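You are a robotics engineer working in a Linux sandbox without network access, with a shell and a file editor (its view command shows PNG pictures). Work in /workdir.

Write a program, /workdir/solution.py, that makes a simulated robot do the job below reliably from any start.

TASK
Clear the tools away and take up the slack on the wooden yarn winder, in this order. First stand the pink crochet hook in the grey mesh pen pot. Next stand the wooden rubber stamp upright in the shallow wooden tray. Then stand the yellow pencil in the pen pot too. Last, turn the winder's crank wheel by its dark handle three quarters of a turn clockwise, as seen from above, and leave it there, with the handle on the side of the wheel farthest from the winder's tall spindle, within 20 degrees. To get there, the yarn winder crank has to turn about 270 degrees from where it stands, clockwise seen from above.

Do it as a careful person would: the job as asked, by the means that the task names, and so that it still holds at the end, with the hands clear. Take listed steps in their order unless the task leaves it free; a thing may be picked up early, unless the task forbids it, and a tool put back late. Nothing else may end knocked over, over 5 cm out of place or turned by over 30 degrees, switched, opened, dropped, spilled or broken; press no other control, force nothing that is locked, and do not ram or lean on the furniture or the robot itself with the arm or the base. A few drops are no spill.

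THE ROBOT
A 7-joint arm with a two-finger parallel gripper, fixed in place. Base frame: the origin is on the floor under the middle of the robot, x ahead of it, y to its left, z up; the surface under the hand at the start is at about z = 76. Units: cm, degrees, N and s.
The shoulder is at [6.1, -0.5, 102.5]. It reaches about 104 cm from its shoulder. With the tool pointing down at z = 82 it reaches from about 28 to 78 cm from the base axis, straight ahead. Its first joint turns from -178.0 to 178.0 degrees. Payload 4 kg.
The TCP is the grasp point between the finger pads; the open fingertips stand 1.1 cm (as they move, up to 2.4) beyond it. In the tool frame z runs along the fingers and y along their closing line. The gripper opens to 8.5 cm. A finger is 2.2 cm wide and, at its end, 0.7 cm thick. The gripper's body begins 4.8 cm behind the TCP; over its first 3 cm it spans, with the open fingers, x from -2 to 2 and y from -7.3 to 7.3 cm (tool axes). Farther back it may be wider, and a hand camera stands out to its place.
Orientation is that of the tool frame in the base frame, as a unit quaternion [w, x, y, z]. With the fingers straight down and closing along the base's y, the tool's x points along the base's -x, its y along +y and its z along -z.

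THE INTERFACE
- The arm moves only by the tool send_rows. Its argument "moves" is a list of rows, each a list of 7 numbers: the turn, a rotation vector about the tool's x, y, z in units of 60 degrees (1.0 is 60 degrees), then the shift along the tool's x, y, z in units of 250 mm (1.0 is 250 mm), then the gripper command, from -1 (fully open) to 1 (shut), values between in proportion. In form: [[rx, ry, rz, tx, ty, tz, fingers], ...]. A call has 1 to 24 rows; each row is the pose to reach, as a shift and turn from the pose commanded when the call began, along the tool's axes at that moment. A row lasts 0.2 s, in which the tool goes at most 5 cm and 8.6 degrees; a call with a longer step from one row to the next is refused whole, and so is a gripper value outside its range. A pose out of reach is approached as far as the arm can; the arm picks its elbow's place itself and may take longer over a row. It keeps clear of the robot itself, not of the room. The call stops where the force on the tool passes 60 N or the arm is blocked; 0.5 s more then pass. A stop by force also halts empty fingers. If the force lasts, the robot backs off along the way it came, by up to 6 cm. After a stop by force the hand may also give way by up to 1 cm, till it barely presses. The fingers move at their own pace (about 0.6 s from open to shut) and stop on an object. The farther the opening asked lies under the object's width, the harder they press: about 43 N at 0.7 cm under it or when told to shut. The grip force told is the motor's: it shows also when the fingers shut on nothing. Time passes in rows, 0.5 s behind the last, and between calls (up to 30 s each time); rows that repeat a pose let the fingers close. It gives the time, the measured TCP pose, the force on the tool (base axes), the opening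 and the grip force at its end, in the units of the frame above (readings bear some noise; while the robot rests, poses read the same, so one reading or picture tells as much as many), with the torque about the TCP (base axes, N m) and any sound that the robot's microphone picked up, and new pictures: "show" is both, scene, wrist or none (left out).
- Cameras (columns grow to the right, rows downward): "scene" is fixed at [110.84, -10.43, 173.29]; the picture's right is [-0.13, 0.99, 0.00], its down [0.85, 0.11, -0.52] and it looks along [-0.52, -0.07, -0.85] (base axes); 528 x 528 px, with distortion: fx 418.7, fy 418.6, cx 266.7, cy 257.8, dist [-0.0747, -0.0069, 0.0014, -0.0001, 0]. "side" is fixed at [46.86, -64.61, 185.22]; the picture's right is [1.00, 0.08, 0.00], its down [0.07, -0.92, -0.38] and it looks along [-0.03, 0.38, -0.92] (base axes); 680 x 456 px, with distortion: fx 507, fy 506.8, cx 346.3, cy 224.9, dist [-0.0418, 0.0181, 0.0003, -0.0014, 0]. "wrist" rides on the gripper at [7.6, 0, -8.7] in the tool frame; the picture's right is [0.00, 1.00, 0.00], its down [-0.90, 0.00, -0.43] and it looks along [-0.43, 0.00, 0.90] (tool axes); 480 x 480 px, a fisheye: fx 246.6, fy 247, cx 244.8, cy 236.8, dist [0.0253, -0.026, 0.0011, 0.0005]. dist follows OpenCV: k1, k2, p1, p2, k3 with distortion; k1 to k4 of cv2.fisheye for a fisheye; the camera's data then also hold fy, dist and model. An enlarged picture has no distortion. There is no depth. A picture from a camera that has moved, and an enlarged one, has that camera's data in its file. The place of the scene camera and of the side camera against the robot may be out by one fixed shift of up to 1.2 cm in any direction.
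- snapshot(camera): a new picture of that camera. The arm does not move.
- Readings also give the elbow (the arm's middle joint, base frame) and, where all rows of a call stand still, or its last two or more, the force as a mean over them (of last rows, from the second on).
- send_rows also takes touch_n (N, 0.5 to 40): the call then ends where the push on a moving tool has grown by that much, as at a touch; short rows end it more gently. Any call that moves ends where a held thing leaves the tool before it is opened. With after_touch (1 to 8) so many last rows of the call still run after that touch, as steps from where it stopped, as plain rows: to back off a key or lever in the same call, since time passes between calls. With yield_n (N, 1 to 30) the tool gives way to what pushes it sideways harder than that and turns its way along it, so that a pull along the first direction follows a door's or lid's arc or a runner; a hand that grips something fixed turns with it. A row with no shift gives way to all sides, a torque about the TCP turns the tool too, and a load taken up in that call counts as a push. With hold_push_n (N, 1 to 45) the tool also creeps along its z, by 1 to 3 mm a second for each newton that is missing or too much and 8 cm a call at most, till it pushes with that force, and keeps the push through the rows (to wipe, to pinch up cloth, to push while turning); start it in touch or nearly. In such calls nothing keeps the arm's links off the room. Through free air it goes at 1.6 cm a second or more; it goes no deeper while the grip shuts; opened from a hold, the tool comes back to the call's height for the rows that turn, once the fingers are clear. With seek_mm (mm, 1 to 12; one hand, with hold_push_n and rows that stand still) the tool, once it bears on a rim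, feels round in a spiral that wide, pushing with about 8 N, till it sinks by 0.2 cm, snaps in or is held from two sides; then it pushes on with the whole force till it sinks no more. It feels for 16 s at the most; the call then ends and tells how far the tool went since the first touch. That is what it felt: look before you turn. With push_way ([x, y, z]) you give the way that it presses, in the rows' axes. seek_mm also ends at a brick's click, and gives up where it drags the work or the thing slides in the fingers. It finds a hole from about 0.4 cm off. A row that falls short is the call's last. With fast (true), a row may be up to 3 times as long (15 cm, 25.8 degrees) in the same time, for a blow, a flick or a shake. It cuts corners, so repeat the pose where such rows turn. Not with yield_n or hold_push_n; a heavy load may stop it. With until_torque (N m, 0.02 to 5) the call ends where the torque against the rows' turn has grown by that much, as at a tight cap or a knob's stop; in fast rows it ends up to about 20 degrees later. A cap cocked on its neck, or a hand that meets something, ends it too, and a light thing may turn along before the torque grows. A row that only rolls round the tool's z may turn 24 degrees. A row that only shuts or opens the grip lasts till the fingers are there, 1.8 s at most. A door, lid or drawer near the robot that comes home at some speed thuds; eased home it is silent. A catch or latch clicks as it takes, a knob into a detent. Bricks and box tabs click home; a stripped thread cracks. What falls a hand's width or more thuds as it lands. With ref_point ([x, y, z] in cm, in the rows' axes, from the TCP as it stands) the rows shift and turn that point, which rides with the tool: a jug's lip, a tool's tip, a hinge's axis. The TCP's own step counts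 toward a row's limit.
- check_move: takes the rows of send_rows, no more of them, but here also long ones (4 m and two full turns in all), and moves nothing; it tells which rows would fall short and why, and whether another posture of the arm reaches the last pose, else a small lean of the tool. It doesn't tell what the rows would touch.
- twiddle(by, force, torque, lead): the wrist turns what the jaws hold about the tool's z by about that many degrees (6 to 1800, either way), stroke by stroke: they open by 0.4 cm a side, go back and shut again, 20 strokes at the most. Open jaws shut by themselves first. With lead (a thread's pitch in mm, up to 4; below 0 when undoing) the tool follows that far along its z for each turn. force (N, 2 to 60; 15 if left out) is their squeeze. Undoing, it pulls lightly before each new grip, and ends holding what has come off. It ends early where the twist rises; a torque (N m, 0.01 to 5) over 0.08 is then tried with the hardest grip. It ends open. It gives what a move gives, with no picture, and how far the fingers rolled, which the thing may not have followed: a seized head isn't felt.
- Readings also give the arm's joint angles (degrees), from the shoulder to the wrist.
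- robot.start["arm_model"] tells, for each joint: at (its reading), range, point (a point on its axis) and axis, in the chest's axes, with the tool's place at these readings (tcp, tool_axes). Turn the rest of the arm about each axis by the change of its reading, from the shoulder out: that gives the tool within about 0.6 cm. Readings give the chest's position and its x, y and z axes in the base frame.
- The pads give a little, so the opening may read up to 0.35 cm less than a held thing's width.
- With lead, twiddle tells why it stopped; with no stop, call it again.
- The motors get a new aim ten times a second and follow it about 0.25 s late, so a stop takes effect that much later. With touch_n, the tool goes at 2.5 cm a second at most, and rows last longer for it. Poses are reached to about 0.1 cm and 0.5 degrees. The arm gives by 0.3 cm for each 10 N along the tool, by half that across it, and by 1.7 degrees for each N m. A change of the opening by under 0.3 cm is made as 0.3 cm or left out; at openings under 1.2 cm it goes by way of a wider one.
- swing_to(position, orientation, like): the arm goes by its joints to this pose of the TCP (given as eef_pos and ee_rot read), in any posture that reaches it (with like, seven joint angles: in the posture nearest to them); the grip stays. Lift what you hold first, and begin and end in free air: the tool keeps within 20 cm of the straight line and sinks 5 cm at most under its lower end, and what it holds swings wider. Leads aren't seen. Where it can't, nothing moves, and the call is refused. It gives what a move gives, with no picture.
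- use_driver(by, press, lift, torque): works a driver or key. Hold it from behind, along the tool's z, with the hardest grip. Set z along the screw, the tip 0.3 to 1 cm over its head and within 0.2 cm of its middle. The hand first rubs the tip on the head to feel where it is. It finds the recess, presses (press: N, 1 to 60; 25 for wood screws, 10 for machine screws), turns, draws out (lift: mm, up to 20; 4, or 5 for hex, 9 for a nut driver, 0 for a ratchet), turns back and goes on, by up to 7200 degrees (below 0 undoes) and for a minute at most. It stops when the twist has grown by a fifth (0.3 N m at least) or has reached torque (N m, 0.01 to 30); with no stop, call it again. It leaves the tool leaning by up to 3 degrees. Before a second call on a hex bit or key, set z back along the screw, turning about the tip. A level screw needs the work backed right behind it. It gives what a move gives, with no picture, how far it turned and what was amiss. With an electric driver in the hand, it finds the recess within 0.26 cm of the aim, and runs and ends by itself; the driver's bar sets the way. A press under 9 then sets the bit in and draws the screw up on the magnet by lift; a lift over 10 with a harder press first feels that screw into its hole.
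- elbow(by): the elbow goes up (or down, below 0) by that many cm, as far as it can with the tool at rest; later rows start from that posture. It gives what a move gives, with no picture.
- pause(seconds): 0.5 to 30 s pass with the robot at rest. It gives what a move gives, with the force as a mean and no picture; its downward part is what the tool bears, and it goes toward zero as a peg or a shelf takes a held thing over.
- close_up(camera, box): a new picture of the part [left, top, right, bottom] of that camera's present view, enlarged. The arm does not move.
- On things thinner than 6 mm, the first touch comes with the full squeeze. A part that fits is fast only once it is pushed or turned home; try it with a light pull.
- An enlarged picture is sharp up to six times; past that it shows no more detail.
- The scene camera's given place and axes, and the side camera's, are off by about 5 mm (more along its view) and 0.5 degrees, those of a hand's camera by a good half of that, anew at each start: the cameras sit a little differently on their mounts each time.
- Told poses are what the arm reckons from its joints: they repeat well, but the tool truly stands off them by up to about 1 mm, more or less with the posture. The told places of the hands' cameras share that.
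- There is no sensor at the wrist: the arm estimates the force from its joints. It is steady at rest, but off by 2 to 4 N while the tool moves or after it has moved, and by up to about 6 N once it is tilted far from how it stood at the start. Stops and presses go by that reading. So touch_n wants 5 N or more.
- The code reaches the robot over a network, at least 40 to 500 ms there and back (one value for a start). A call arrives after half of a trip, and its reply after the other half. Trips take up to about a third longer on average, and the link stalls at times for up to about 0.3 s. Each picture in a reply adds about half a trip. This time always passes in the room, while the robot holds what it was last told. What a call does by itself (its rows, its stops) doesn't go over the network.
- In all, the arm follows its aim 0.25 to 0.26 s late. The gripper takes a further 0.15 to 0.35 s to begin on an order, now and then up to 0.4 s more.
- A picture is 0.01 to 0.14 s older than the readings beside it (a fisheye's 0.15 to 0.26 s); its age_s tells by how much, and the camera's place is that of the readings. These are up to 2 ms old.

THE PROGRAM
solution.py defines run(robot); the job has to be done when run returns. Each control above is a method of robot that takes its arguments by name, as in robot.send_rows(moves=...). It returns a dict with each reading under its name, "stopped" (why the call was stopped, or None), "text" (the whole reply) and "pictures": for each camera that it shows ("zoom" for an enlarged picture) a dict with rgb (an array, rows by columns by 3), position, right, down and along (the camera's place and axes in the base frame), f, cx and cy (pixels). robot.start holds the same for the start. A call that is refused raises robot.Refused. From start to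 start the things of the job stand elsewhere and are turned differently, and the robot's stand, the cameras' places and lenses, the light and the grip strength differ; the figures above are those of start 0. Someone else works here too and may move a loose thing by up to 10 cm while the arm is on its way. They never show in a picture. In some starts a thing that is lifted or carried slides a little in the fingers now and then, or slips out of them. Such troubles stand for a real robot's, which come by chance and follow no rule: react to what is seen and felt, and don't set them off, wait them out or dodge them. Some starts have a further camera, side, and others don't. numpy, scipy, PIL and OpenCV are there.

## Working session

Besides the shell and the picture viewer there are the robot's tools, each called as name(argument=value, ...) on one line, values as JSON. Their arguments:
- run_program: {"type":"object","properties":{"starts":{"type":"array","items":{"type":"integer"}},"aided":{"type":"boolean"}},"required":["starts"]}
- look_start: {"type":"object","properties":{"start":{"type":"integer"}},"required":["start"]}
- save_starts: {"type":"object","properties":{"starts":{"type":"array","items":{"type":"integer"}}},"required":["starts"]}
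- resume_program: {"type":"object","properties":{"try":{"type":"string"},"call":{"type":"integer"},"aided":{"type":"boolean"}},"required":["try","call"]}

Start 0 reads:
t: 0.0
eef_pos: [53.05, -11.93, 101.49]
ee_rot: [-0.001, 0.0, 1.0, 0.0]
ft_force: [0.0, 0.0, 0.0]
torque: [0.0, 0.0, 0.0]
grip_width: 8.53
gripper_force: 0.1
joint angles: [12.1, 29.2, 43.4, 80.3, -19.9, 78.4, -148.4]
elbow: [26.61, 3.69, 138.99]
chest position: [-0.02, -0.01, 102.48]
chest axes: [[1.0, 0.0, 0.0], [0.0, 1.0, 0.0], [0.0, 0.0, 1.0]]
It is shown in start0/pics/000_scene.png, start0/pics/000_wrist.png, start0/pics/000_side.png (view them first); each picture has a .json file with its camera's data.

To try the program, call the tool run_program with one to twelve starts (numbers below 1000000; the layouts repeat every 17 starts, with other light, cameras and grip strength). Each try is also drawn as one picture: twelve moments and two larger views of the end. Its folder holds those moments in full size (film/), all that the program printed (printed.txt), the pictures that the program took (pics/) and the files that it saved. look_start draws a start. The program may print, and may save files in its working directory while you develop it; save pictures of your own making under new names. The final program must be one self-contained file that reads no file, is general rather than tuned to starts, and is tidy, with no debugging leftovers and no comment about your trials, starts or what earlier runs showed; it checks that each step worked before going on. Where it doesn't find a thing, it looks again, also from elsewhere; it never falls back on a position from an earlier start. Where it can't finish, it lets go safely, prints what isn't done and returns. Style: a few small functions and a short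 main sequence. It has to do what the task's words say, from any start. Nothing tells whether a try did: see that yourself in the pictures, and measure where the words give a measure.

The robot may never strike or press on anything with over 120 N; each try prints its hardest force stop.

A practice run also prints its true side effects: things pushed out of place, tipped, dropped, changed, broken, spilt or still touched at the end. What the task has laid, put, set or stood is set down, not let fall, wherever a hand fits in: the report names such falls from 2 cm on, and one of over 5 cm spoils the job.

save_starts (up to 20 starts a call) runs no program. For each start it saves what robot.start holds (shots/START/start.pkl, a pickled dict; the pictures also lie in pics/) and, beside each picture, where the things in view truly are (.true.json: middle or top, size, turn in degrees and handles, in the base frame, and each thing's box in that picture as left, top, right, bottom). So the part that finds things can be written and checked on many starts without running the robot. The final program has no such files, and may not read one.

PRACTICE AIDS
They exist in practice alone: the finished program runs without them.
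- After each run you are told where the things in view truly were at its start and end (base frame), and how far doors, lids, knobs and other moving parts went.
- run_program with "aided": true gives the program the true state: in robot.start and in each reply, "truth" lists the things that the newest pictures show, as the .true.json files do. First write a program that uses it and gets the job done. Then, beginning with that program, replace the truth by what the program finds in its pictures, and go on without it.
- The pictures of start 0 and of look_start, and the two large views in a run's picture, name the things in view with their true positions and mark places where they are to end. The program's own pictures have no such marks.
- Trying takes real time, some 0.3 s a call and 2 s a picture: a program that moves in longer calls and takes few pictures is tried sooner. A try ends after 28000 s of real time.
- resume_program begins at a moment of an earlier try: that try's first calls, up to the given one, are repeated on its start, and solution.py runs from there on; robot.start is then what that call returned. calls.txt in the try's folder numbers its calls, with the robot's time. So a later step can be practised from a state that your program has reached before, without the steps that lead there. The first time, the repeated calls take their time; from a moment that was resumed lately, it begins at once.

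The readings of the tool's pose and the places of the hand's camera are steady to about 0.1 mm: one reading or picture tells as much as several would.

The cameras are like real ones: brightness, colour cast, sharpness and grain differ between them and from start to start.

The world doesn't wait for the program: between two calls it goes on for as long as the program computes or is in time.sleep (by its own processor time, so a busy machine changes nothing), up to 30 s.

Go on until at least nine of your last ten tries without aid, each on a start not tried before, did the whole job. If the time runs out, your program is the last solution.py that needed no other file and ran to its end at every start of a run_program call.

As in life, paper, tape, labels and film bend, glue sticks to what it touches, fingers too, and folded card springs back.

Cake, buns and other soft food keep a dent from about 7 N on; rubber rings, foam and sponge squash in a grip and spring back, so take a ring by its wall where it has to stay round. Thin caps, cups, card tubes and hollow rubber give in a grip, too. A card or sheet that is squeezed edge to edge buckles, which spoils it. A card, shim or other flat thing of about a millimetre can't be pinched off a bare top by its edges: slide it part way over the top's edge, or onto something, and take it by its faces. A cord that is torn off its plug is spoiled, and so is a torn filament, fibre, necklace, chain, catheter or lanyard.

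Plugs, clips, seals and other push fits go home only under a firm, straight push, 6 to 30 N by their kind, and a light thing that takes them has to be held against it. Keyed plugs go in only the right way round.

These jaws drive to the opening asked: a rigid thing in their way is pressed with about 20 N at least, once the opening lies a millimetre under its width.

```bash
cd /workdir; ls -laR . | head -50; for f in start0/pics/*.json; do echo $f; cat $f; echo; done; nproc; python3 -V; pip list 2>/dev/null
```

```text
.:
total 16
drwxr-xr-x  4 agent agent 4096 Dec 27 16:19 .
drwxr-xr-x 22 root  root  4096 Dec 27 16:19 ..
drwxr-xr-x  2 agent agent 4096 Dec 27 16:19 pics
drwxr-xr-x  3 agent agent 4096 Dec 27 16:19 start0

./pics:
total 8
drwxr-xr-x 2 agent agent 4096 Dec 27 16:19 .
drwxr-xr-x 4 agent agent 4096 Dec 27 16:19 ..

./start0:
total 12
drwxr-xr-x 3 agent agent 4096 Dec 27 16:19 .
drwxr-xr-x 4 agent agent 4096 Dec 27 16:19 ..
drwxr-xr-x 2 agent agent 4096 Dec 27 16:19 pics

./start0/pics:
total 1200
drwxr-xr-x 2 agent agent   4096 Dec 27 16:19 .
drwxr-xr-x 3 agent agent   4096 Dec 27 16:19 ..
-rw-r--r-- 1 agent agent    278 Jan  1  1970 000_scene.json
-rw-r--r-- 1 agent agent 391242 Jan  1  1970 000_scene.png
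-rw-r--r-- 1 agent agent    274 Jan  1  1970 000_side.json
-rw-r--r-- 1 agent agent 473935 Jan  1  1970 000_side.png
-rw-r--r-- 1 agent agent    267 Jan  1  1970 000_wrist.json
-rw-r--r-- 1 agent agent 337941 Jan  1  1970 000_wrist.png
start0/pics/000_scene.json
{"position": [110.84, -10.43, 173.29], "right": [-0.1271, 0.9919, 0.0], "down": [0.8459, 0.1084, -0.5221], "along": [-0.5179, -0.0664, -0.8529], "f": 418.7, "cx": 266.7, "cy": 257.8, "fy": 418.6, "dist": [-0.0747, -0.0069, 0.0014, -0.0001, 0], "model": "radial", "age_s": 0.053}
start0/pics/000_side.json
{"position": [46.86, -64.61, 185.22], "right": [0.9968, 0.0805, 0.0], "down": [0.0743, -0.9203, -0.3841], "along": [-0.0309, 0.3829, -0.9233], "f": 507.0, "cx": 346.3, "cy": 224.9, "fy": 506.8, "dist": [-0.0418, 0.0181, 0.0003, -0.0014, 0], "model": "radial", "age_s": 0.06}
start0/pics/000_wrist.json
{"position": [45.47, -11.91, 110.13], "right": [-0.0006, 1.0, 0.0011], "down": [0.9036, -0.0, 0.4284], "along": [0.4284, 0.0012, -0.9036], "f": 246.6, "cx": 244.8, "cy": 236.8, "fy": 247.0, "dist": [0.0253, -0.026, 0.0011, 0.0005], "model": "fisheye", "age_s": 0.209}
2
Python 3.13.15
```

View /workdir/start0/pics/000_scene.png

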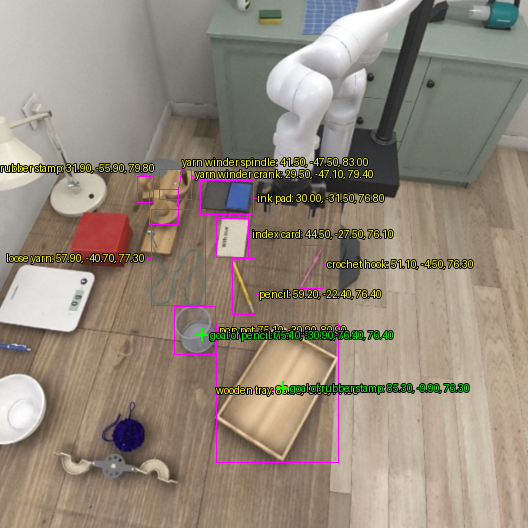

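View /workdir/start0/pics/000_wrist.png

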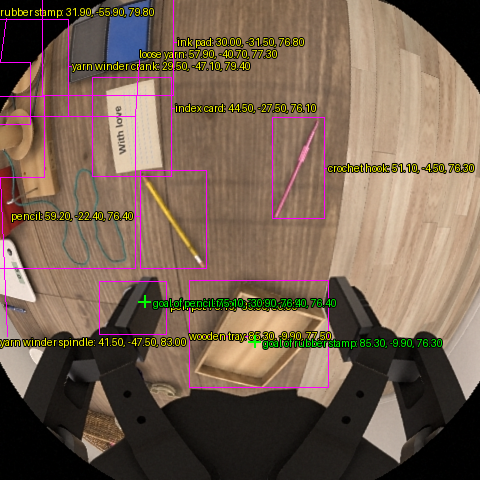

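View /workdir/start0/pics/000_side.png

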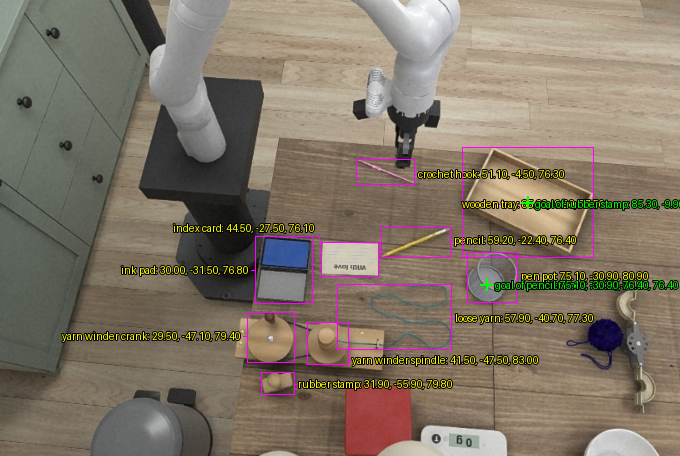

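save_starts(starts=[0,1,2,3,4,5,6,7,8,9,10,11,12,13,14,15,16])

```text
shots/0: start.pkl, pics/000_scene.true.json, pics/000_wrist.true.json, pics/000_side.true.json
shots/1: start.pkl, pics/000_scene.true.json, pics/000_wrist.true.json, pics/000_side.true.json
shots/2: start.pkl, pics/000_scene.true.json, pics/000_wrist.true.json, pics/000_side.true.json
shots/3: start.pkl, pics/000_scene.true.json, pics/000_wrist.true.json, pics/000_side.true.json
shots/4: start.pkl, pics/000_scene.true.json, pics/000_wrist.true.json, pics/000_side.true.json
shots/5: start.pkl, pics/000_scene.true.json, pics/000_wrist.true.json, pics/000_side.true.json
shots/6: start.pkl, pics/000_scene.true.json, pics/000_wrist.true.json, pics/000_side.true.json
shots/7: start.pkl, pics/000_scene.true.json, pics/000_wrist.true.json, pics/000_side.true.json
shots/8: start.pkl, pics/000_scene.true.json, pics/000_wrist.true.json, pics/000_side.true.json
shots/9: start.pkl, pics/000_scene.true.json, pics/000_wrist.true.json, pics/000_side.true.json
shots/10: start.pkl, pics/000_scene.true.json, pics/000_wrist.true.json, pics/000_side.true.json
shots/11: start.pkl, pics/000_scene.true.json, pics/000_wrist.true.json, pics/000_side.true.json
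shots/12: start.pkl, pics/000_scene.true.json, pics/000_wrist.true.json, pics/000_side.true.json
shots/13: start.pkl, pics/000_scene.true.json, pics/000_wrist.true.json, pics/000_side.true.json
shots/14: start.pkl, pics/000_scene.true.json, pics/000_wrist.true.json, pics/000_side.true.json
shots/15: start.pkl, pics/000_scene.true.json, pics/000_wrist.true.json, pics/000_side.true.json
shots/16: start.pkl, pics/000_scene.true.json, pics/000_wrist.true.json, pics/000_side.true.json
```

```bash
cd /workdir; ls shots/0 shots/0/pics; cat shots/0/pics/000_scene.true.json; echo; python3 -c "
import pickle
d=pickle.load(open('shots/0/start.pkl','rb'))
for k,v in d.items():
    if k=='pictures':
        for c,p in v.items(): print(c,{a:(b if a!='rgb' else b.shape) for a,b in p.items()})
    else: print(k,repr(v))
import cv2,scipy,numpy,PIL; print(cv2.__version__,scipy.__version__,numpy.__version__)
"; python3 -c "import matplotlib" ; python3 -c "import torch"; python3 -c "import sklearn"; python3 -c "import skimage"; free -g; which gcc
```

```text
shots/0:
pics
start.pkl

shots/0/pics:
000_scene.json
000_scene.png
000_scene.true.json
000_side.json
000_side.png
000_side.true.json
000_wrist.json
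000_wrist.png
000_wrist.true.json
{"time_s": 0.0, "things": [{"name": "crochet hook", "centre": [51.1, -4.5, 76.3], "size": [15.2, 1.0, 0.6], "yaw": 159.0, "tilt": 0, "foot_top_z": [76.0, 76.6], "box": [299, 245, 323, 288]}, {"name": "pot", "top": [75.1, -30.9, 76.4], "size": [5.5, 5.5], "yaw": -29.0}, {"name": "rubber stamp", "centre": [31.9, -55.9, 79.8], "size": [6.0, 2.8, 7.6], "yaw": 20.0, "tilt": 0, "foot_top_z": [76.0, 83.6], "box": [137, 176, 153, 202]}, {"name": "wooden tray", "top": [85.3, -9.9, 76.3], "size": [24.4, 15.4], "yaw": 156.0}, {"name": "pencil", "centre": [59.2, -22.4, 76.4], "size": [17.2, 0.8, 0.8], "yaw": -152.0, "tilt": 0, "foot_top_z": [76.0, 76.8], "box": [232, 258, 255, 314]}, {"name": "yarn winder crank", "centre": [29.5, -47.1, 79.4], "handles": [[29.5, -43.9, 83.0]], "moves": "turns", "axis": [0.0, 0.0, -1.0], "pivot": [29.5, -47.5, 78.8], "now": 0.0, "shut_open": [0.0, 360.0], "box": [159, 169, 191, 199]}, {"name": "index card", "centre": [44.5, -27.5, 76.1], "size": [12.7, 7.6, 0.2], "yaw": -177.0, "tilt": 0, "foot_top_z": [76.0, 76.2], "box": [216, 218, 248, 257]}, {"name": "pen pot", "centre": [75.1, -30.9, 80.9], "size": [8.0, 8.0, 9.8], "yaw": -29.0, "tilt": 0, "foot_top_z": [76.0, 85.8], "box": [174, 306, 215, 354]}, {"name": "loose yarn", "centre": [57.9, -40.7, 77.3], "corners": [[43.5, -47.5, 84.4], [67.0, -44.6, 76.1], [65.7, -32.3, 76.1], [50.5, -35.9, 76.1]], "top_z": 84.4, "box": [151, 209, 205, 305]}, {"name": "ink pad", "centre": [30.0, -31.5, 76.8], "size": [11.0, 14.4, 1.6], "yaw": -180.0, "tilt": 0, "foot_top_z": [76.0, 77.6], "box": [200, 180, 253, 214]}, {"name": "wooden tray", "centre": [85.3, -9.9, 77.5], "size": [26.0, 17.0, 3.0], "yaw": 156.0, "tilt": 0, "foot_top_z": [76.0, 79.0], "box": [216, 323, 338, 462]}, {"name":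 "yarn winder spindle", "centre": [41.5, -47.5, 83.0], "moves": "turns", "axis": [0.0, 0.0, -1.0], "pivot": [41.5, -47.5, 82.8], "now": 0.0, "shut_open": [0.0, 360.0], "box": [149, 189, 178, 224]}]}
stopped None
text 't: 0.0\neef_pos: [53.05, -11.93, 101.49]\nee_rot: [-0.001, 0.0, 1.0, 0.0]\nft_force: [0.0, 0.0, 0.0]\ntorque: [0.0, 0.0, 0.0]\ngrip_width: 8.53\ngripper_force: 0.1\njoint angles: [12.1, 29.2, 43.4, 80.3, -19.9, 78.4, -148.4]\nelbow: [26.61, 3.69, 138.99]\nchest position: [-0.02, -0.01, 102.48]\nchest axes: [[1.0, 0.0, 0.0], [0.0, 1.0, 0.0], [0.0, 0.0, 1.0]]'
t 0.0
eef_pos [53.05, -11.93, 101.49]
ee_rot [-0.001, 0.0, 1.0, 0.0]
ft_force [0.0, 0.0, 0.0]
torque [0.0, 0.0, 0.0]
grip_width 8.53
gripper_force 0.1
joint angles [12.1, 29.2, 43.4, 80.3, -19.9, 78.4, -148.4]
elbow [26.61, 3.69, 138.99]
chest position [-0.02, -0.01, 102.48]
chest axes [[1.0, 0.0, 0.0], [0.0, 1.0, 0.0], [0.0, 0.0, 1.0]]
scene {'position': array([110.84, -10.43, 173.29]), 'right': array([-0.1271,  0.9919,  0.    ]), 'down': array([ 0.8459,  0.1084, -0.5221]), 'along': array([-0.5179, -0.0664, -0.8529]), 'f': 418.7, 'cx': 266.7, 'cy': 257.8, 'fy': 418.6, 'dist': array([-0.0747, -0.0069,  0.0014, -0.0001,  0.    ]), 'model': 'radial', 'age_s': 0.053, 'rgb': (528, 528, 3)}
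wrist {'position': array([ 45.47, -11.91, 110.13]), 'right': array([-6.0e-04,  1.0e+00,  1.1e-03]), 'down': array([ 0.9036, -0.    ,  0.4284]), 'along': array([ 0.4284,  0.0012, -0.9036]), 'f': 246.6, 'cx': 244.8, 'cy': 236.8, 'fy': 247.0, 'dist': array([ 0.0253, -0.026 ,  0.0011,  0.0005]), 'model': 'fisheye', 'age_s': 0.209, 'rgb': (480, 480, 3)}
side {'position': array([ 46.86, -64.61, 185.22]), 'right': array([0.9968, 0.0805, 0.    ]), 'down': array([ 0.0743, -0.9203, -0.3841]), 'along': array([-0.0309,  0.3829, -0.9233]), 'f': 507.0, 'cx': 346.3, 'cy': 224.9, 'fy': 506.8, 'dist': array([-0.0418,  0.0181,  0.0003, -0.0014,  0.    ]), 'model': 'radial', 'age_s': 0.06, 'rgb': (456, 680, 3)}
arm_model {'at': [12.1, 29.17, 43.39, 80.3, -19.92, 78.4, -148.4], 'range': [[-175.0, 175.0], [-126.0, 126.0], [-175.0, 175.0], [2.0, 145.0], [-175.0, 175.0], [-117.0, 117.0], [-175.0, 175.0]], 'point': [[6.0, 0.0, -12.84], [6.11, -0.53, 0.0], [16.27, 1.0, 18.37], [26.57, 3.68, 36.53], [44.23, -6.49, 32.1], [53.07, -11.92, 29.96], [53.06, -11.92, 13.22]], 'axis': [[0.0, 0.0, 1.0], [-0.2096, 0.9778, 0.0], [-0.4765, -0.1021, -0.8732], [0.4342, 0.8363, -0.3348], [-0.8338, 0.5138, 0.202], [0.5244, 0.8515, -0.0012], [0.0014, 0.0005, 1.0]], 'slides': [False, False, False, False, False, False, False], 'tcp': [53.04, -11.92, -0.99], 'tool_axes': [[-1.0, 0.0005, 0.0014], [0.0005, 1.0, -0.0005], [-0.0014, -0.0005, -1.0]]}
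4.12.0 1.16.1 2.3.5
               total        used        free      shared  buff/cache   available
Mem:               3           0           3           0           0           3
Swap:              0           0           0Traceback (most recent call last):
  File "<string>", line 1, in <module>
    import matplotlib
ModuleNotFoundError: No module named 'matplotlib'
Traceback (most recent call last):
  File "<string>", line 1, in <module>
    import torch
ModuleNotFoundError: No module named 'torch'
Traceback (most recent call last):
  File "<string>", line 1, in <module>
    import sklearn
ModuleNotFoundError: No module named 'sklearn'
Traceback (most recent call last):
  File "<string>", line 1, in <module>
    import skimage
ModuleNotFoundError: No module named 'skimage'
which: no gcc in (/usr/local/sbin:/usr/local/bin:/usr/sbin:/usr/bin:/sbin:/bin)
```

```bash
cd /workdir; mkdir -p dev; cat > dev/truth.py <<'E'
import json,pickle,glob
def truth(s):
    d={}
    for f in glob.glob(f'/workdir/shots/{s}/pics/*.true.json'):
        for t in json.load(open(f))['things']:
            k=t['name']+('' if 'top' not in t else '_top')
            d.setdefault(k,t)
    return d
def start(s): return pickle.load(open(f'/workdir/shots/{s}/start.pkl','rb'))
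E
python3 - <<'E'
import sys; sys.path.insert(0,'dev')
from truth import *
import numpy as np, cv2
for s in range(17):
    d=truth(s); st=start(s)
    print('==',s,st['eef_pos'],st['ee_rot'],list(st['pictures']),st['pictures']['scene']['position'],st['chest position'],st['joint angles'])
    for k in sorted(d):
        t=d[k]
        if 'top' in t: continue
        print('   ',k,{a:b for a,b in t.items() if a not in('name','box','tilt','moves','shut_open','axis','corners')})
E
```

```text
== 0 [53.05, -11.93, 101.49] [-0.001, 0.0, 1.0, 0.0] ['scene', 'wrist', 'side'] [110.84 -10.43 173.29] [-0.02, -0.01, 102.48] [12.1, 29.2, 43.4, 80.3, -19.9, 78.4, -148.4]
    crochet hook {'centre': [51.1, -4.5, 76.3], 'size': [15.2, 1.0, 0.6], 'yaw': 159.0, 'foot_top_z': [76.0, 76.6]}
    index card {'centre': [44.5, -27.5, 76.1], 'size': [12.7, 7.6, 0.2], 'yaw': -177.0, 'foot_top_z': [76.0, 76.2]}
    ink pad {'centre': [30.0, -31.5, 76.8], 'size': [11.0, 14.4, 1.6], 'yaw': -180.0, 'foot_top_z': [76.0, 77.6]}
    loose yarn {'centre': [57.9, -40.7, 77.3], 'top_z': 84.4}
    pen pot {'centre': [75.1, -30.9, 80.9], 'size': [8.0, 8.0, 9.8], 'yaw': -29.0, 'foot_top_z': [76.0, 85.8]}
    pencil {'centre': [59.2, -22.4, 76.4], 'size': [17.2, 0.8, 0.8], 'yaw': -152.0, 'foot_top_z': [76.0, 76.8]}
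    rubber stamp {'centre': [31.9, -55.9, 79.8], 'size': [6.0, 2.8, 7.6], 'yaw': 20.0, 'foot_top_z': [76.0, 83.6]}
    wooden tray {'centre': [85.3, -9.9, 77.5], 'size': [26.0, 17.0, 3.0], 'yaw': 156.0, 'foot_top_z': [76.0, 79.0]}
    yarn winder crank {'centre': [29.5, -47.1, 79.4], 'handles': [[29.5, -43.9, 83.0]], 'pivot': [29.5, -47.5, 78.8], 'now': 0.0}
    yarn winder spindle {'centre': [41.5, -47.5, 83.0], 'pivot': [41.5, -47.5, 82.8], 'now': 0.0}
== 1 [42.14, 18.47, 104.43] [0.0, 0.0, 1.0, 0.0] ['scene', 'wrist', 'side'] [ 78.74  88.7  170.45] [0.01, -0.01, 102.48] [-0.2, 17.5, -36.4, 89.8, 10.6, 76.2, 142.4]
    crochet hook {'centre': [34.5, 32.7, 76.3], 'size': [15.2, 1.0, 0.6], 'yaw': 59.0, 'foot_top_z': [76.0, 76.6]}
    index card {'centre': [57.5, 24.5, 76.1], 'size': [12.7, 7.6, 0.2], 'yaw': -87.0, 'foot_top_z': [76.0, 76.2]}
    ink pad {'centre': [61.5, 10.0, 76.8], 'size': [11.0, 14.4, 1.6], 'yaw': -90.0, 'foot_top_z': [76.0, 77.6]}
    loose yarn {'centre': [70.7, 37.9, 77.3], 'top_z': 84.4}
    pencil {'centre': [45.6, 14.6, 76.4], 'size': [17.2, 0.8, 0.8], 'yaw': -55.0, 'foot_top_z': [76.0, 76.8]}
    rubber stamp {'centre': [54.1, 37.5, 79.8], 'size': [6.0, 2.8, 7.6], 'yaw': 172.0, 'foot_top_z': [76.0, 83.6]}
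    yarn winder crank {'centre': [77.1, 9.5, 79.4], 'handles': [[73.9, 9.5, 83.0]], 'pivot': [77.5, 9.5, 78.8], 'now': 0.0}
    yarn winder spindle {'centre': [77.5, 21.5, 83.0], 'pivot': [77.5, 21.5, 82.8], 'now': 0.0}
== 2 [49.98, -21.33, 102.48] [0.0, 0.0, 1.0, 0.0] ['scene', 'wrist', 'side'] [117.09 -71.66 159.18] [-0.0, -0.01, 102.48] [-3.5, 28.0, 36.9, 78.1, -16.7, 79.3, -139.8]
    crochet hook {'centre': [34.0, -27.7, 76.3], 'size': [15.2, 1.0, 0.6], 'yaw': 144.0, 'foot_top_z': [76.0, 76.6]}
    index card {'centre': [49.5, -37.5, 76.1], 'size': [12.7, 7.6, 0.2], 'yaw': -177.0, 'foot_top_z': [76.0, 76.2]}
    ink pad {'centre': [35.0, -41.5, 76.8], 'size': [11.0, 14.4, 1.6], 'yaw': 180.0, 'foot_top_z': [76.0, 77.6]}
    loose yarn {'centre': [62.9, -50.7, 77.3], 'top_z': 84.4}
    pen pot {'centre': [84.9, -37.3, 80.9], 'size': [8.0, 8.0, 9.8], 'yaw': 5.0, 'foot_top_z': [76.0, 85.8]}
    pencil {'centre': [55.8, -21.2, 76.4], 'size': [17.2, 0.8, 0.8], 'yaw': -81.0, 'foot_top_z': [76.0, 76.8]}
    rubber stamp {'centre': [51.1, -47.6, 79.8], 'size': [6.0, 2.8, 7.6], 'yaw': -21.0, 'foot_top_z': [76.0, 83.6]}
    yarn winder crank {'centre': [34.5, -57.1, 79.4], 'handles': [[34.5, -53.9, 83.0]], 'pivot': [34.5, -57.5, 78.8], 'now': 0.0}
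    yarn winder spindle {'centre': [46.5, -57.5, 83.0], 'pivot': [46.5, -57.5, 82.8], 'now': 0.0}
== 3 [13.2, -44.02, 103.89] [0.001, 0.0, 1.0, 0.0] ['scene', 'wrist', 'side'] [ 88.23 -42.92 168.89] [0.0, 0.0, 102.48] [-80.4, 19.5, 0.7, 83.9, -0.3, 76.6, -98.9]
    crochet hook {'centre': [4.1, -37.2, 76.3], 'size': [15.2, 1.0, 0.6], 'yaw': -115.0, 'foot_top_z': [76.0, 76.6]}
    index card {'centre': [19.5, -52.5, 76.1], 'size': [12.7, 7.6, 0.2], 'yaw': -177.0, 'foot_top_z': [76.0, 76.2]}
    ink pad {'centre': [5.0, -56.5, 76.8], 'size': [11.0, 14.4, 1.6], 'yaw': 180.0, 'foot_top_z': [76.0, 77.6]}
    loose yarn {'centre': [32.9, -65.7, 77.3], 'top_z': 84.4}
    pen pot {'centre': [33.8, -42.3, 80.9], 'size': [8.0, 8.0, 9.8], 'yaw': 51.0, 'foot_top_z': [76.0, 85.8]}
    pencil {'centre': [20.7, -35.7, 76.4], 'size': [17.2, 0.8, 0.8], 'yaw': -54.0, 'foot_top_z': [76.0, 76.8]}
    rubber stamp {'centre': [36.1, -73.7, 79.8], 'size': [6.0, 2.8, 7.6], 'yaw': -121.0, 'foot_top_z': [76.0, 83.6]}
    yarn winder crank {'centre': [4.5, -72.1, 79.4], 'handles': [[4.5, -68.9, 83.0]], 'pivot': [4.5, -72.5, 78.8], 'now': 0.0}
    yarn winder spindle {'centre': [16.5, -72.5, 83.0], 'pivot': [16.5, -72.5, 82.8], 'now': 0.0}
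== 4 [45.66, -5.71, 105.81] [0.0, 0.001, 1.0, 0.001] ['scene', 'wrist', 'side'] [ 67.19 102.79 168.27] [0.0, -0.0, 102.48] [118.9, -44.1, 80.4, 91.1, 43.6, 95.8, 143.3]
    crochet hook {'centre': [27.6, 35.9, 76.3], 'size': [15.2, 1.0, 0.6], 'yaw': 117.0, 'foot_top_z': [76.0, 76.6]}
    ink pad {'centre': [56.5, 15.0, 76.8], 'size': [11.0, 14.4, 1.6], 'yaw': -90.0, 'foot_top_z': [76.0, 77.6]}
    pencil {'centre': [37.4, 22.0, 76.4], 'size': [17.2, 0.8, 0.8], 'yaw': 4.0, 'foot_top_z': [76.0, 76.8]}
    rubber stamp {'centre': [80.5, 23.9, 79.8], 'size': [6.0, 2.8, 7.6], 'yaw': -44.0, 'foot_top_z': [76.0, 83.6]}
    yarn winder crank {'centre': [72.1, 14.5, 79.4], 'handles': [[68.9, 14.5, 83.0]], 'pivot': [72.5, 14.5, 78.8], 'now': 0.0}
== 5 [49.54, 22.97, 100.32] [0.0, 0.0, 1.0, 0.0] ['scene', 'wrist', 'side'] [ -0.89  76.95 158.5 ] [0.0, 0.0, 102.49] [9.1, 30.3, -30.9, 78.5, 15.5, 75.4, 139.5]
    crochet hook {'centre': [43.6, 30.7, 76.3], 'size': [15.2, 1.0, 0.6], 'yaw': 10.0, 'foot_top_z': [76.0, 76.6]}
    index card {'centre': [62.5, 19.5, 76.1], 'size': [12.7, 7.6, 0.2], 'yaw': -87.0, 'foot_top_z': [76.0, 76.2]}
    ink pad {'centre': [66.5, 5.0, 76.8], 'size': [11.0, 14.4, 1.6], 'yaw': -90.0, 'foot_top_z': [76.0, 77.6]}
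    loose yarn {'centre': [75.7, 32.9, 77.3], 'top_z': 84.4}
    pen pot {'centre': [61.3, 34.7, 80.9], 'size': [8.0, 8.0, 9.8], 'yaw': -11.0, 'foot_top_z': [76.0, 85.8]}
    pencil {'centre': [40.0, 17.2, 76.4], 'size': [17.2, 0.8, 0.8], 'yaw': -42.0, 'foot_top_z': [76.0, 76.8]}
    rubber stamp {'centre': [69.9, 24.5, 80.0], 'size': [6.0, 2.8, 7.6], 'yaw': -145.0, 'foot_top_z': [76.0, 83.9]}
    yarn winder crank {'centre': [82.1, 4.5, 79.4], 'handles': [[78.9, 4.5, 83.0]], 'pivot': [82.5, 4.5, 78.8], 'now': 0.0}
    yarn winder spindle {'centre': [82.5, 16.5, 83.0], 'pivot': [82.5, 16.5, 82.8], 'now': 0.0}
== 6 [33.41, -38.61, 98.41] [0.0, 0.001, 1.0, 0.0] ['scene', 'wrist', 'side'] [  83.73 -105.04  149.92] [0.01, 0.01, 102.48] [-54.0, 25.3, 1.2, 85.5, -0.6, 69.2, -124.8]
    crochet hook {'centre': [17.5, -43.8, 76.3], 'size': [15.2, 1.0, 0.6], 'yaw': -150.0, 'foot_top_z': [76.0, 76.6]}
    index card {'centre': [29.5, -52.5, 76.1], 'size': [12.7, 7.6, 0.2], 'yaw': -177.0, 'foot_top_z': [76.0, 76.2]}
    ink pad {'centre': [15.0, -56.5, 76.8], 'size': [11.0, 14.4, 1.6], 'yaw': 180.0, 'foot_top_z': [76.0, 77.6]}
    loose yarn {'centre': [42.9, -65.7, 77.3], 'top_z': 84.4}
    pen pot {'centre': [38.8, -29.2, 80.9], 'size': [8.0, 8.0, 9.8], 'yaw': 145.0, 'foot_top_z': [76.0, 85.8]}
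    pencil {'centre': [28.3, -39.3, 76.4], 'size': [17.2, 0.8, 0.8], 'yaw': -82.0, 'foot_top_z': [76.0, 76.8]}
    rubber stamp {'centre': [21.3, -81.8, 79.8], 'size': [6.0, 2.8, 7.6], 'yaw': -2.0, 'foot_top_z': [76.0, 83.6]}
    wooden tray {'centre': [72.1, -44.7, 77.5], 'size': [26.0, 17.0, 3.0], 'yaw': 32.0, 'foot_top_z': [76.0, 79.0]}
    yarn winder crank {'centre': [14.5, -72.1, 79.4], 'handles': [[14.5, -68.9, 83.0]], 'pivot': [14.5, -72.5, 78.8], 'now': 0.0}
    yarn winder spindle {'centre': [26.5, -72.5, 83.0], 'pivot': [26.5, -72.5, 82.8], 'now': 0.0}
== 7 [50.9, -19.32, 101.93] [0.001, 0.0, 1.0, -0.001] ['scene', 'wrist', 'side'] [ 72.66  83.9  159.48] [0.0, -0.01, 102.49] [-0.1, 28.3, 38.1, 79.1, -17.4, 78.4, -141.7]
    crochet hook {'centre': [45.6, 4.4, 76.3], 'size': [15.2, 1.0, 0.6], 'yaw': 159.0, 'foot_top_z': [76.0, 76.6]}
    index card {'centre': [65.1, 5.0, 76.1], 'size': [12.7, 7.6, 0.2], 'yaw': -132.0, 'foot_top_z': [76.0, 76.2]}
    ink pad {'centre': [57.6, -8.1, 76.8], 'size': [11.0, 14.4, 1.6], 'yaw': -135.0, 'foot_top_z': [76.0, 77.6]}
    pencil {'centre': [52.2, 20.7, 76.4], 'size': [17.2, 0.8, 0.8], 'yaw': -144.0, 'foot_top_z': [76.0, 76.8]}
    rubber stamp {'centre': [75.9, 0.5, 80.0], 'size': [6.0, 2.8, 7.6], 'yaw': 80.0, 'foot_top_z': [76.0, 83.9]}
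    yarn winder crank {'centre': [68.3, -19.5, 79.4], 'handles': [[66.0, -17.2, 83.0]], 'pivot': [68.6, -19.8, 78.8], 'now': 0.0}
    yarn winder spindle {'centre': [77.1, -11.3, 83.0], 'pivot': [77.1, -11.3, 82.8], 'now': 0.0}
== 8 [40.8, -21.54, 108.71] [0.001, -0.001, 1.0, 0.0] ['scene', 'wrist', 'side'] [ 35.18 -85.39 193.88] [0.01, -0.0, 102.47] [-11.6, 13.7, 26.8, 84.3, -6.2, 83.4, -141.5]
    crochet hook {'centre': [34.9, -29.7, 76.3], 'size': [15.2, 1.0, 0.6], 'yaw': -171.0, 'foot_top_z': [76.0, 76.6]}
    index card {'centre': [58.0, -30.4, 76.1], 'size': [12.7, 7.6, 0.2], 'yaw': -132.0, 'foot_top_z': [76.0, 76.2]}
    ink pad {'centre': [50.5, -43.5, 76.8], 'size': [11.0, 14.4, 1.6], 'yaw': -135.0, 'foot_top_z': [76.0, 77.6]}
    pen pot {'centre': [48.8, -6.8, 80.9], 'size': [8.0, 8.0, 9.8], 'yaw': 54.0, 'foot_top_z': [76.0, 85.8]}
    pencil {'centre': [44.2, -13.6, 76.4], 'size': [17.2, 0.8, 0.8], 'yaw': -57.0, 'foot_top_z': [76.0, 76.8]}
    rubber stamp {'centre': [68.5, -34.8, 79.9], 'size': [6.0, 2.8, 7.6], 'yaw': 149.0, 'foot_top_z': [76.0, 83.9]}
    yarn winder crank {'centre': [61.2, -54.8, 79.4], 'handles': [[59.0, -52.6, 83.0]], 'pivot': [61.5, -55.1, 78.8], 'now': 0.0}
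== 9 [25.73, 40.73, 101.0] [0.0, 0.0, 1.0, 0.0] ['scene', 'wrist', 'side'] [ 41.14 -41.63 157.5 ] [0.01, -0.0, 102.49] [63.6, 21.5, -0.6, 86.4, 0.2, 72.1, 115.8]
    crochet hook {'centre': [39.8, 9.1, 76.3], 'size': [15.2, 1.0, 0.6], 'yaw': -164.0, 'foot_top_z': [76.0, 76.6]}
    pen pot {'centre': [60.6, 35.4, 80.9], 'size': [8.0, 8.0, 9.8], 'yaw': -154.0, 'foot_top_z': [76.0, 85.8]}
    pencil {'centre': [42.4, -6.0, 76.4], 'size': [17.2, 0.8, 0.8], 'yaw': 134.0, 'foot_top_z': [76.0, 76.8]}
    rubber stamp {'centre': [61.0, 20.5, 79.8], 'size': [6.0, 2.8, 7.6], 'yaw': 163.0, 'foot_top_z': [76.0, 83.6]}
    wooden tray {'centre': [50.5, 64.5, 77.5], 'size': [26.0, 17.0, 3.0], 'yaw': -153.0, 'foot_top_z': [76.0, 79.0]}
    yarn winder crank {'centre': [82.1, -5.5, 79.4], 'handles': [[78.9, -5.5, 83.0]], 'pivot': [82.5, -5.5, 78.8], 'now': 0.0}
== 10 [46.11, 3.43, 108.27] [0.0, 0.001, 1.0, 0.0] ['scene', 'wrist', 'side'] [ 88.34   9.01 161.83] [0.0, 0.02, 102.47] [-42.6, 29.7, -77.7, 83.9, 29.0, 89.2, 146.1]
    crochet hook {'centre': [33.1, 45.8, 76.3], 'size': [15.2, 1.0, 0.6], 'yaw': 167.0, 'foot_top_z': [76.0, 76.6]}
    ink pad {'centre': [56.5, 25.0, 76.8], 'size': [11.0, 14.4, 1.6], 'yaw': -90.0, 'foot_top_z': [76.0, 77.6]}
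    pencil {'centre': [35.6, 26.3, 76.4], 'size': [17.2, 0.8, 0.8], 'yaw': 52.0, 'foot_top_z': [76.0, 76.8]}
    rubber stamp {'centre': [62.9, 40.6, 79.8], 'size': [6.0, 2.8, 7.6], 'yaw': 99.0, 'foot_top_z': [76.0, 83.6]}
    yarn winder crank {'centre': [72.1, 24.5, 79.4], 'handles': [[68.9, 24.5, 83.0]], 'pivot': [72.5, 24.5, 78.8], 'now': 0.0}
== 11 [36.27, 31.29, 100.83] [0.0, 0.0, 1.0, 0.0] ['scene', 'wrist', 'side'] [ 92.89  62.58 175.07] [0.0, 0.0, 102.49] [41.6, 19.5, -5.8, 90.0, 2.0, 70.6, 132.3]
    crochet hook {'centre': [49.3, -7.0, 76.3], 'size': [15.2, 1.0, 0.6], 'yaw': -3.0, 'foot_top_z': [76.0, 76.6]}
    pen pot {'centre': [37.0, 18.3, 80.9], 'size': [8.0, 8.0, 9.8], 'yaw': 125.0, 'foot_top_z': [76.0, 85.8]}
    pencil {'centre': [45.9, -11.6, 76.4], 'size': [17.2, 0.8, 0.8], 'yaw': -170.0, 'foot_top_z': [76.0, 76.8]}
    rubber stamp {'centre': [70.2, 3.8, 79.9], 'size': [6.0, 2.8, 7.6], 'yaw': 52.0, 'foot_top_z': [76.0, 83.9]}
    wooden tray {'centre': [46.5, 55.0, 77.5], 'size': [26.0, 17.0, 3.0], 'yaw': -109.0, 'foot_top_z': [76.0, 79.0]}
    yarn winder crank {'centre': [82.1, -15.5, 79.4], 'handles': [[78.9, -15.5, 83.0]], 'pivot': [82.5, -15.5, 78.8], 'now': 0.0}
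== 12 [45.36, 29.92, 102.51] [0.0, 0.0, 1.0, 0.0] ['scene', 'wrist', 'side'] [ 20.99 108.78 156.88] [-0.01, -0.02, 102.46] [32.7, 26.8, -7.1, 75.7, 3.3, 77.7, 140.2]
    crochet hook {'centre': [35.6, 28.4, 76.3], 'size': [15.2, 1.0, 0.6], 'yaw': -15.0, 'foot_top_z': [76.0, 76.6]}
    index card {'centre': [52.5, 19.5, 76.1], 'size': [12.7, 7.6, 0.2], 'yaw': -87.0, 'foot_top_z': [76.0, 76.2]}
    ink pad {'centre': [56.5, 5.0, 76.8], 'size': [11.0, 14.4, 1.6], 'yaw': -90.0, 'foot_top_z': [76.0, 77.6]}
    loose yarn {'centre': [65.7, 32.9, 77.3], 'top_z': 84.4}
    pen pot {'centre': [42.4, 40.3, 80.9], 'size': [8.0, 8.0, 9.8], 'yaw': 20.0, 'foot_top_z': [76.0, 85.8]}
    pencil {'centre': [30.0, 18.0, 76.4], 'size': [17.2, 0.8, 0.8], 'yaw': -160.0, 'foot_top_z': [76.0, 76.8]}
    rubber stamp {'centre': [82.1, 10.2, 79.8], 'size': [6.0, 2.8, 7.6], 'yaw': 126.0, 'foot_top_z': [76.0, 83.6]}
    yarn winder crank {'centre': [72.1, 4.5, 79.4], 'handles': [[68.9, 4.5, 83.0]], 'pivot': [72.5, 4.5, 78.8], 'now': 0.0}
    yarn winder spindle {'centre': [72.5, 16.5, 83.0], 'pivot': [72.5, 16.5, 82.8], 'now': 0.0}
== 13 [50.86, -0.21, 101.46] [0.001, 0.0, 1.0, 0.0] ['scene', 'wrist', 'side'] [103.12  91.22 154.69] [-0.01, 0.0, 102.48] [-42.6, 48.4, -88.5, 85.3, 48.6, 91.9, 137.2]
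    crochet hook {'centre': [43.7, 16.2, 76.3], 'size': [15.2, 1.0, 0.6], 'yaw': -145.0, 'foot_top_z': [76.0, 76.6]}
    index card {'centre': [57.5, 14.5, 76.1], 'size': [12.7, 7.6, 0.2], 'yaw': -87.0, 'foot_top_z': [76.0, 76.2]}
    ink pad {'centre': [61.5, 0.0, 76.8], 'size': [11.0, 14.4, 1.6], 'yaw': -90.0, 'foot_top_z': [76.0, 77.6]}
    loose yarn {'centre': [70.7, 28.0, 77.3], 'top_z': 84.4}
    pencil {'centre': [48.3, 24.8, 76.4], 'size': [17.2, 0.8, 0.8], 'yaw': -176.0, 'foot_top_z': [76.0, 76.8]}
    rubber stamp {'centre': [68.4, 18.1, 79.9], 'size': [6.0, 2.8, 7.6], 'yaw': 157.0, 'foot_top_z': [76.0, 83.9]}
    yarn winder crank {'centre': [77.1, -0.5, 79.4], 'handles': [[73.9, -0.5, 83.0]], 'pivot': [77.5, -0.5, 78.8], 'now': 0.0}
    yarn winder spindle {'centre': [77.5, 11.5, 83.0], 'pivot': [77.5, 11.5, 82.8], 'now': 0.0}
== 14 [53.52, -9.29, 100.82] [0.0, 0.0, 1.0, 0.0] ['scene', 'wrist', 'side'] [136.6  -35.92 158.46] [-0.02, -0.01, 102.48] [14.3, 28.9, 41.4, 81.4, -19.1, 76.8, -152.2]
    crochet hook {'centre': [50.4, -10.6, 76.3], 'size': [15.2, 1.0, 0.6], 'yaw': -48.0, 'foot_top_z': [76.0, 76.6]}
    index card {'centre': [58.0, -30.4, 76.1], 'size': [12.7, 7.6, 0.2], 'yaw': -132.0, 'foot_top_z': [76.0, 76.2]}
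    ink pad {'centre': [50.5, -43.5, 76.8], 'size': [11.0, 14.4, 1.6], 'yaw': -135.0, 'foot_top_z': [76.0, 77.6]}
    loose yarn {'centre': [76.8, -30.2, 77.3], 'top_z': 84.4}
    pen pot {'centre': [75.6, -10.8, 80.9], 'size': [8.0, 8.0, 9.8], 'yaw': -89.0, 'foot_top_z': [76.0, 85.8]}
    pencil {'centre': [37.6, -20.8, 76.4], 'size': [17.2, 0.8, 0.8], 'yaw': -73.0, 'foot_top_z': [76.0, 76.8]}
    rubber stamp {'centre': [66.7, -40.1, 77.4], 'size': [6.0, 2.8, 7.6], 'yaw': -19.0, 'foot_top_z': [76.0, 78.8]}
    yarn winder crank {'centre': [61.2, -54.8, 79.4], 'handles': [[59.0, -52.6, 83.0]], 'pivot': [61.5, -55.2, 78.8], 'now': 0.0}
    yarn winder spindle {'centre': [70.0, -46.7, 83.0], 'pivot': [70.0, -46.7, 82.8], 'now': 0.0}
== 15 [22.34, 40.33, 106.13] [0.0, 0.001, 1.0, 0.0] ['scene', 'wrist', 'side'] [106.57  32.92 159.4 ] [0.0, -0.02, 102.47] [67.6, 17.4, -0.2, 82.7, 0.1, 79.9, 112.1]
    crochet hook {'centre': [26.2, 30.6, 76.3], 'size': [15.2, 1.0, 0.6], 'yaw': -124.0, 'foot_top_z': [76.0, 76.6]}
    index card {'centre': [52.5, 29.5, 76.1], 'size': [12.7, 7.6, 0.2], 'yaw': -87.0, 'foot_top_z': [76.0, 76.2]}
    pen pot {'centre': [37.2, 44.6, 80.9], 'size': [8.0, 8.0, 9.8], 'yaw': -171.0, 'foot_top_z': [76.0, 85.8]}
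    pencil {'centre': [36.0, 16.2, 76.4], 'size': [17.2, 0.8, 0.8], 'yaw': 69.0, 'foot_top_z': [76.0, 76.8]}
    rubber stamp {'centre': [54.9, 42.9, 79.8], 'size': [6.0, 2.8, 7.6], 'yaw': 21.0, 'foot_top_z': [76.0, 83.6]}
    wooden tray {'centre': [35.5, 70.8, 77.5], 'size': [26.0, 17.0, 3.0], 'yaw': 127.0, 'foot_top_z': [76.0, 79.0]}
    yarn winder crank {'centre': [72.1, 14.5, 79.4], 'handles': [[68.9, 14.5, 83.0]], 'pivot': [72.5, 14.5, 78.8], 'now': 0.0}
== 16 [37.82, 26.19, 102.58] [0.001, 0.002, 1.0, 0.0] ['scene', 'wrist', 'side'] [ 96.45  98.02 148.88] [0.01, -0.01, 102.5] [27.8, 16.4, -15.2, 91.7, 4.5, 72.5, 136.0]
    crochet hook {'centre': [40.9, 23.9, 76.3], 'size': [15.2, 1.0, 0.6], 'yaw': -94.0, 'foot_top_z': [76.0, 76.6]}
    index card {'centre': [57.5, 14.5, 76.1], 'size': [12.7, 7.6, 0.2], 'yaw': -87.0, 'foot_top_z': [76.0, 76.2]}
    ink pad {'centre': [61.5, 0.0, 76.8], 'size': [11.0, 14.4, 1.6], 'yaw': -90.0, 'foot_top_z': [76.0, 77.6]}
    loose yarn {'centre': [70.7, 27.9, 77.3], 'top_z': 84.4}
    pen pot {'centre': [56.8, 45.8, 80.9], 'size': [8.0, 8.0, 9.8], 'yaw': 150.0, 'foot_top_z': [76.0, 85.8]}
    pencil {'centre': [41.7, 0.0, 76.4], 'size': [17.2, 0.8, 0.8], 'yaw': 20.0, 'foot_top_z': [76.0, 76.8]}
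    rubber stamp {'centre': [66.7, 15.7, 79.8], 'size': [6.0, 2.8, 7.6], 'yaw': -97.0, 'foot_top_z': [76.0, 83.6]}
    yarn winder crank {'centre': [77.1, -0.5, 79.4], 'handles': [[73.9, -0.5, 83.0]], 'pivot': [77.5, -0.5, 78.8], 'now': 0.0}
```

```bash
cd /workdir; python3 - <<'E'
import sys; sys.path.insert(0,'dev')
from truth import *
import numpy as np, cv2
for name,cam in (('scene','scene'),('wrist','wrist')):
  for j,rng in enumerate((range(0,9),range(9,17))):
    ims=[cv2.resize(start(s)['pictures'][cam]['rgb'][...,::-1],(528,528)) for s in rng]
    while len(ims)<9: ims.append(ims[0]*0)
    cv2.imwrite(f'dev/m_{name}{j}.png',np.vstack([np.hstack(ims[i*3:i*3+3]) for i in range(3)]))
E
```

```text
(no output)
```

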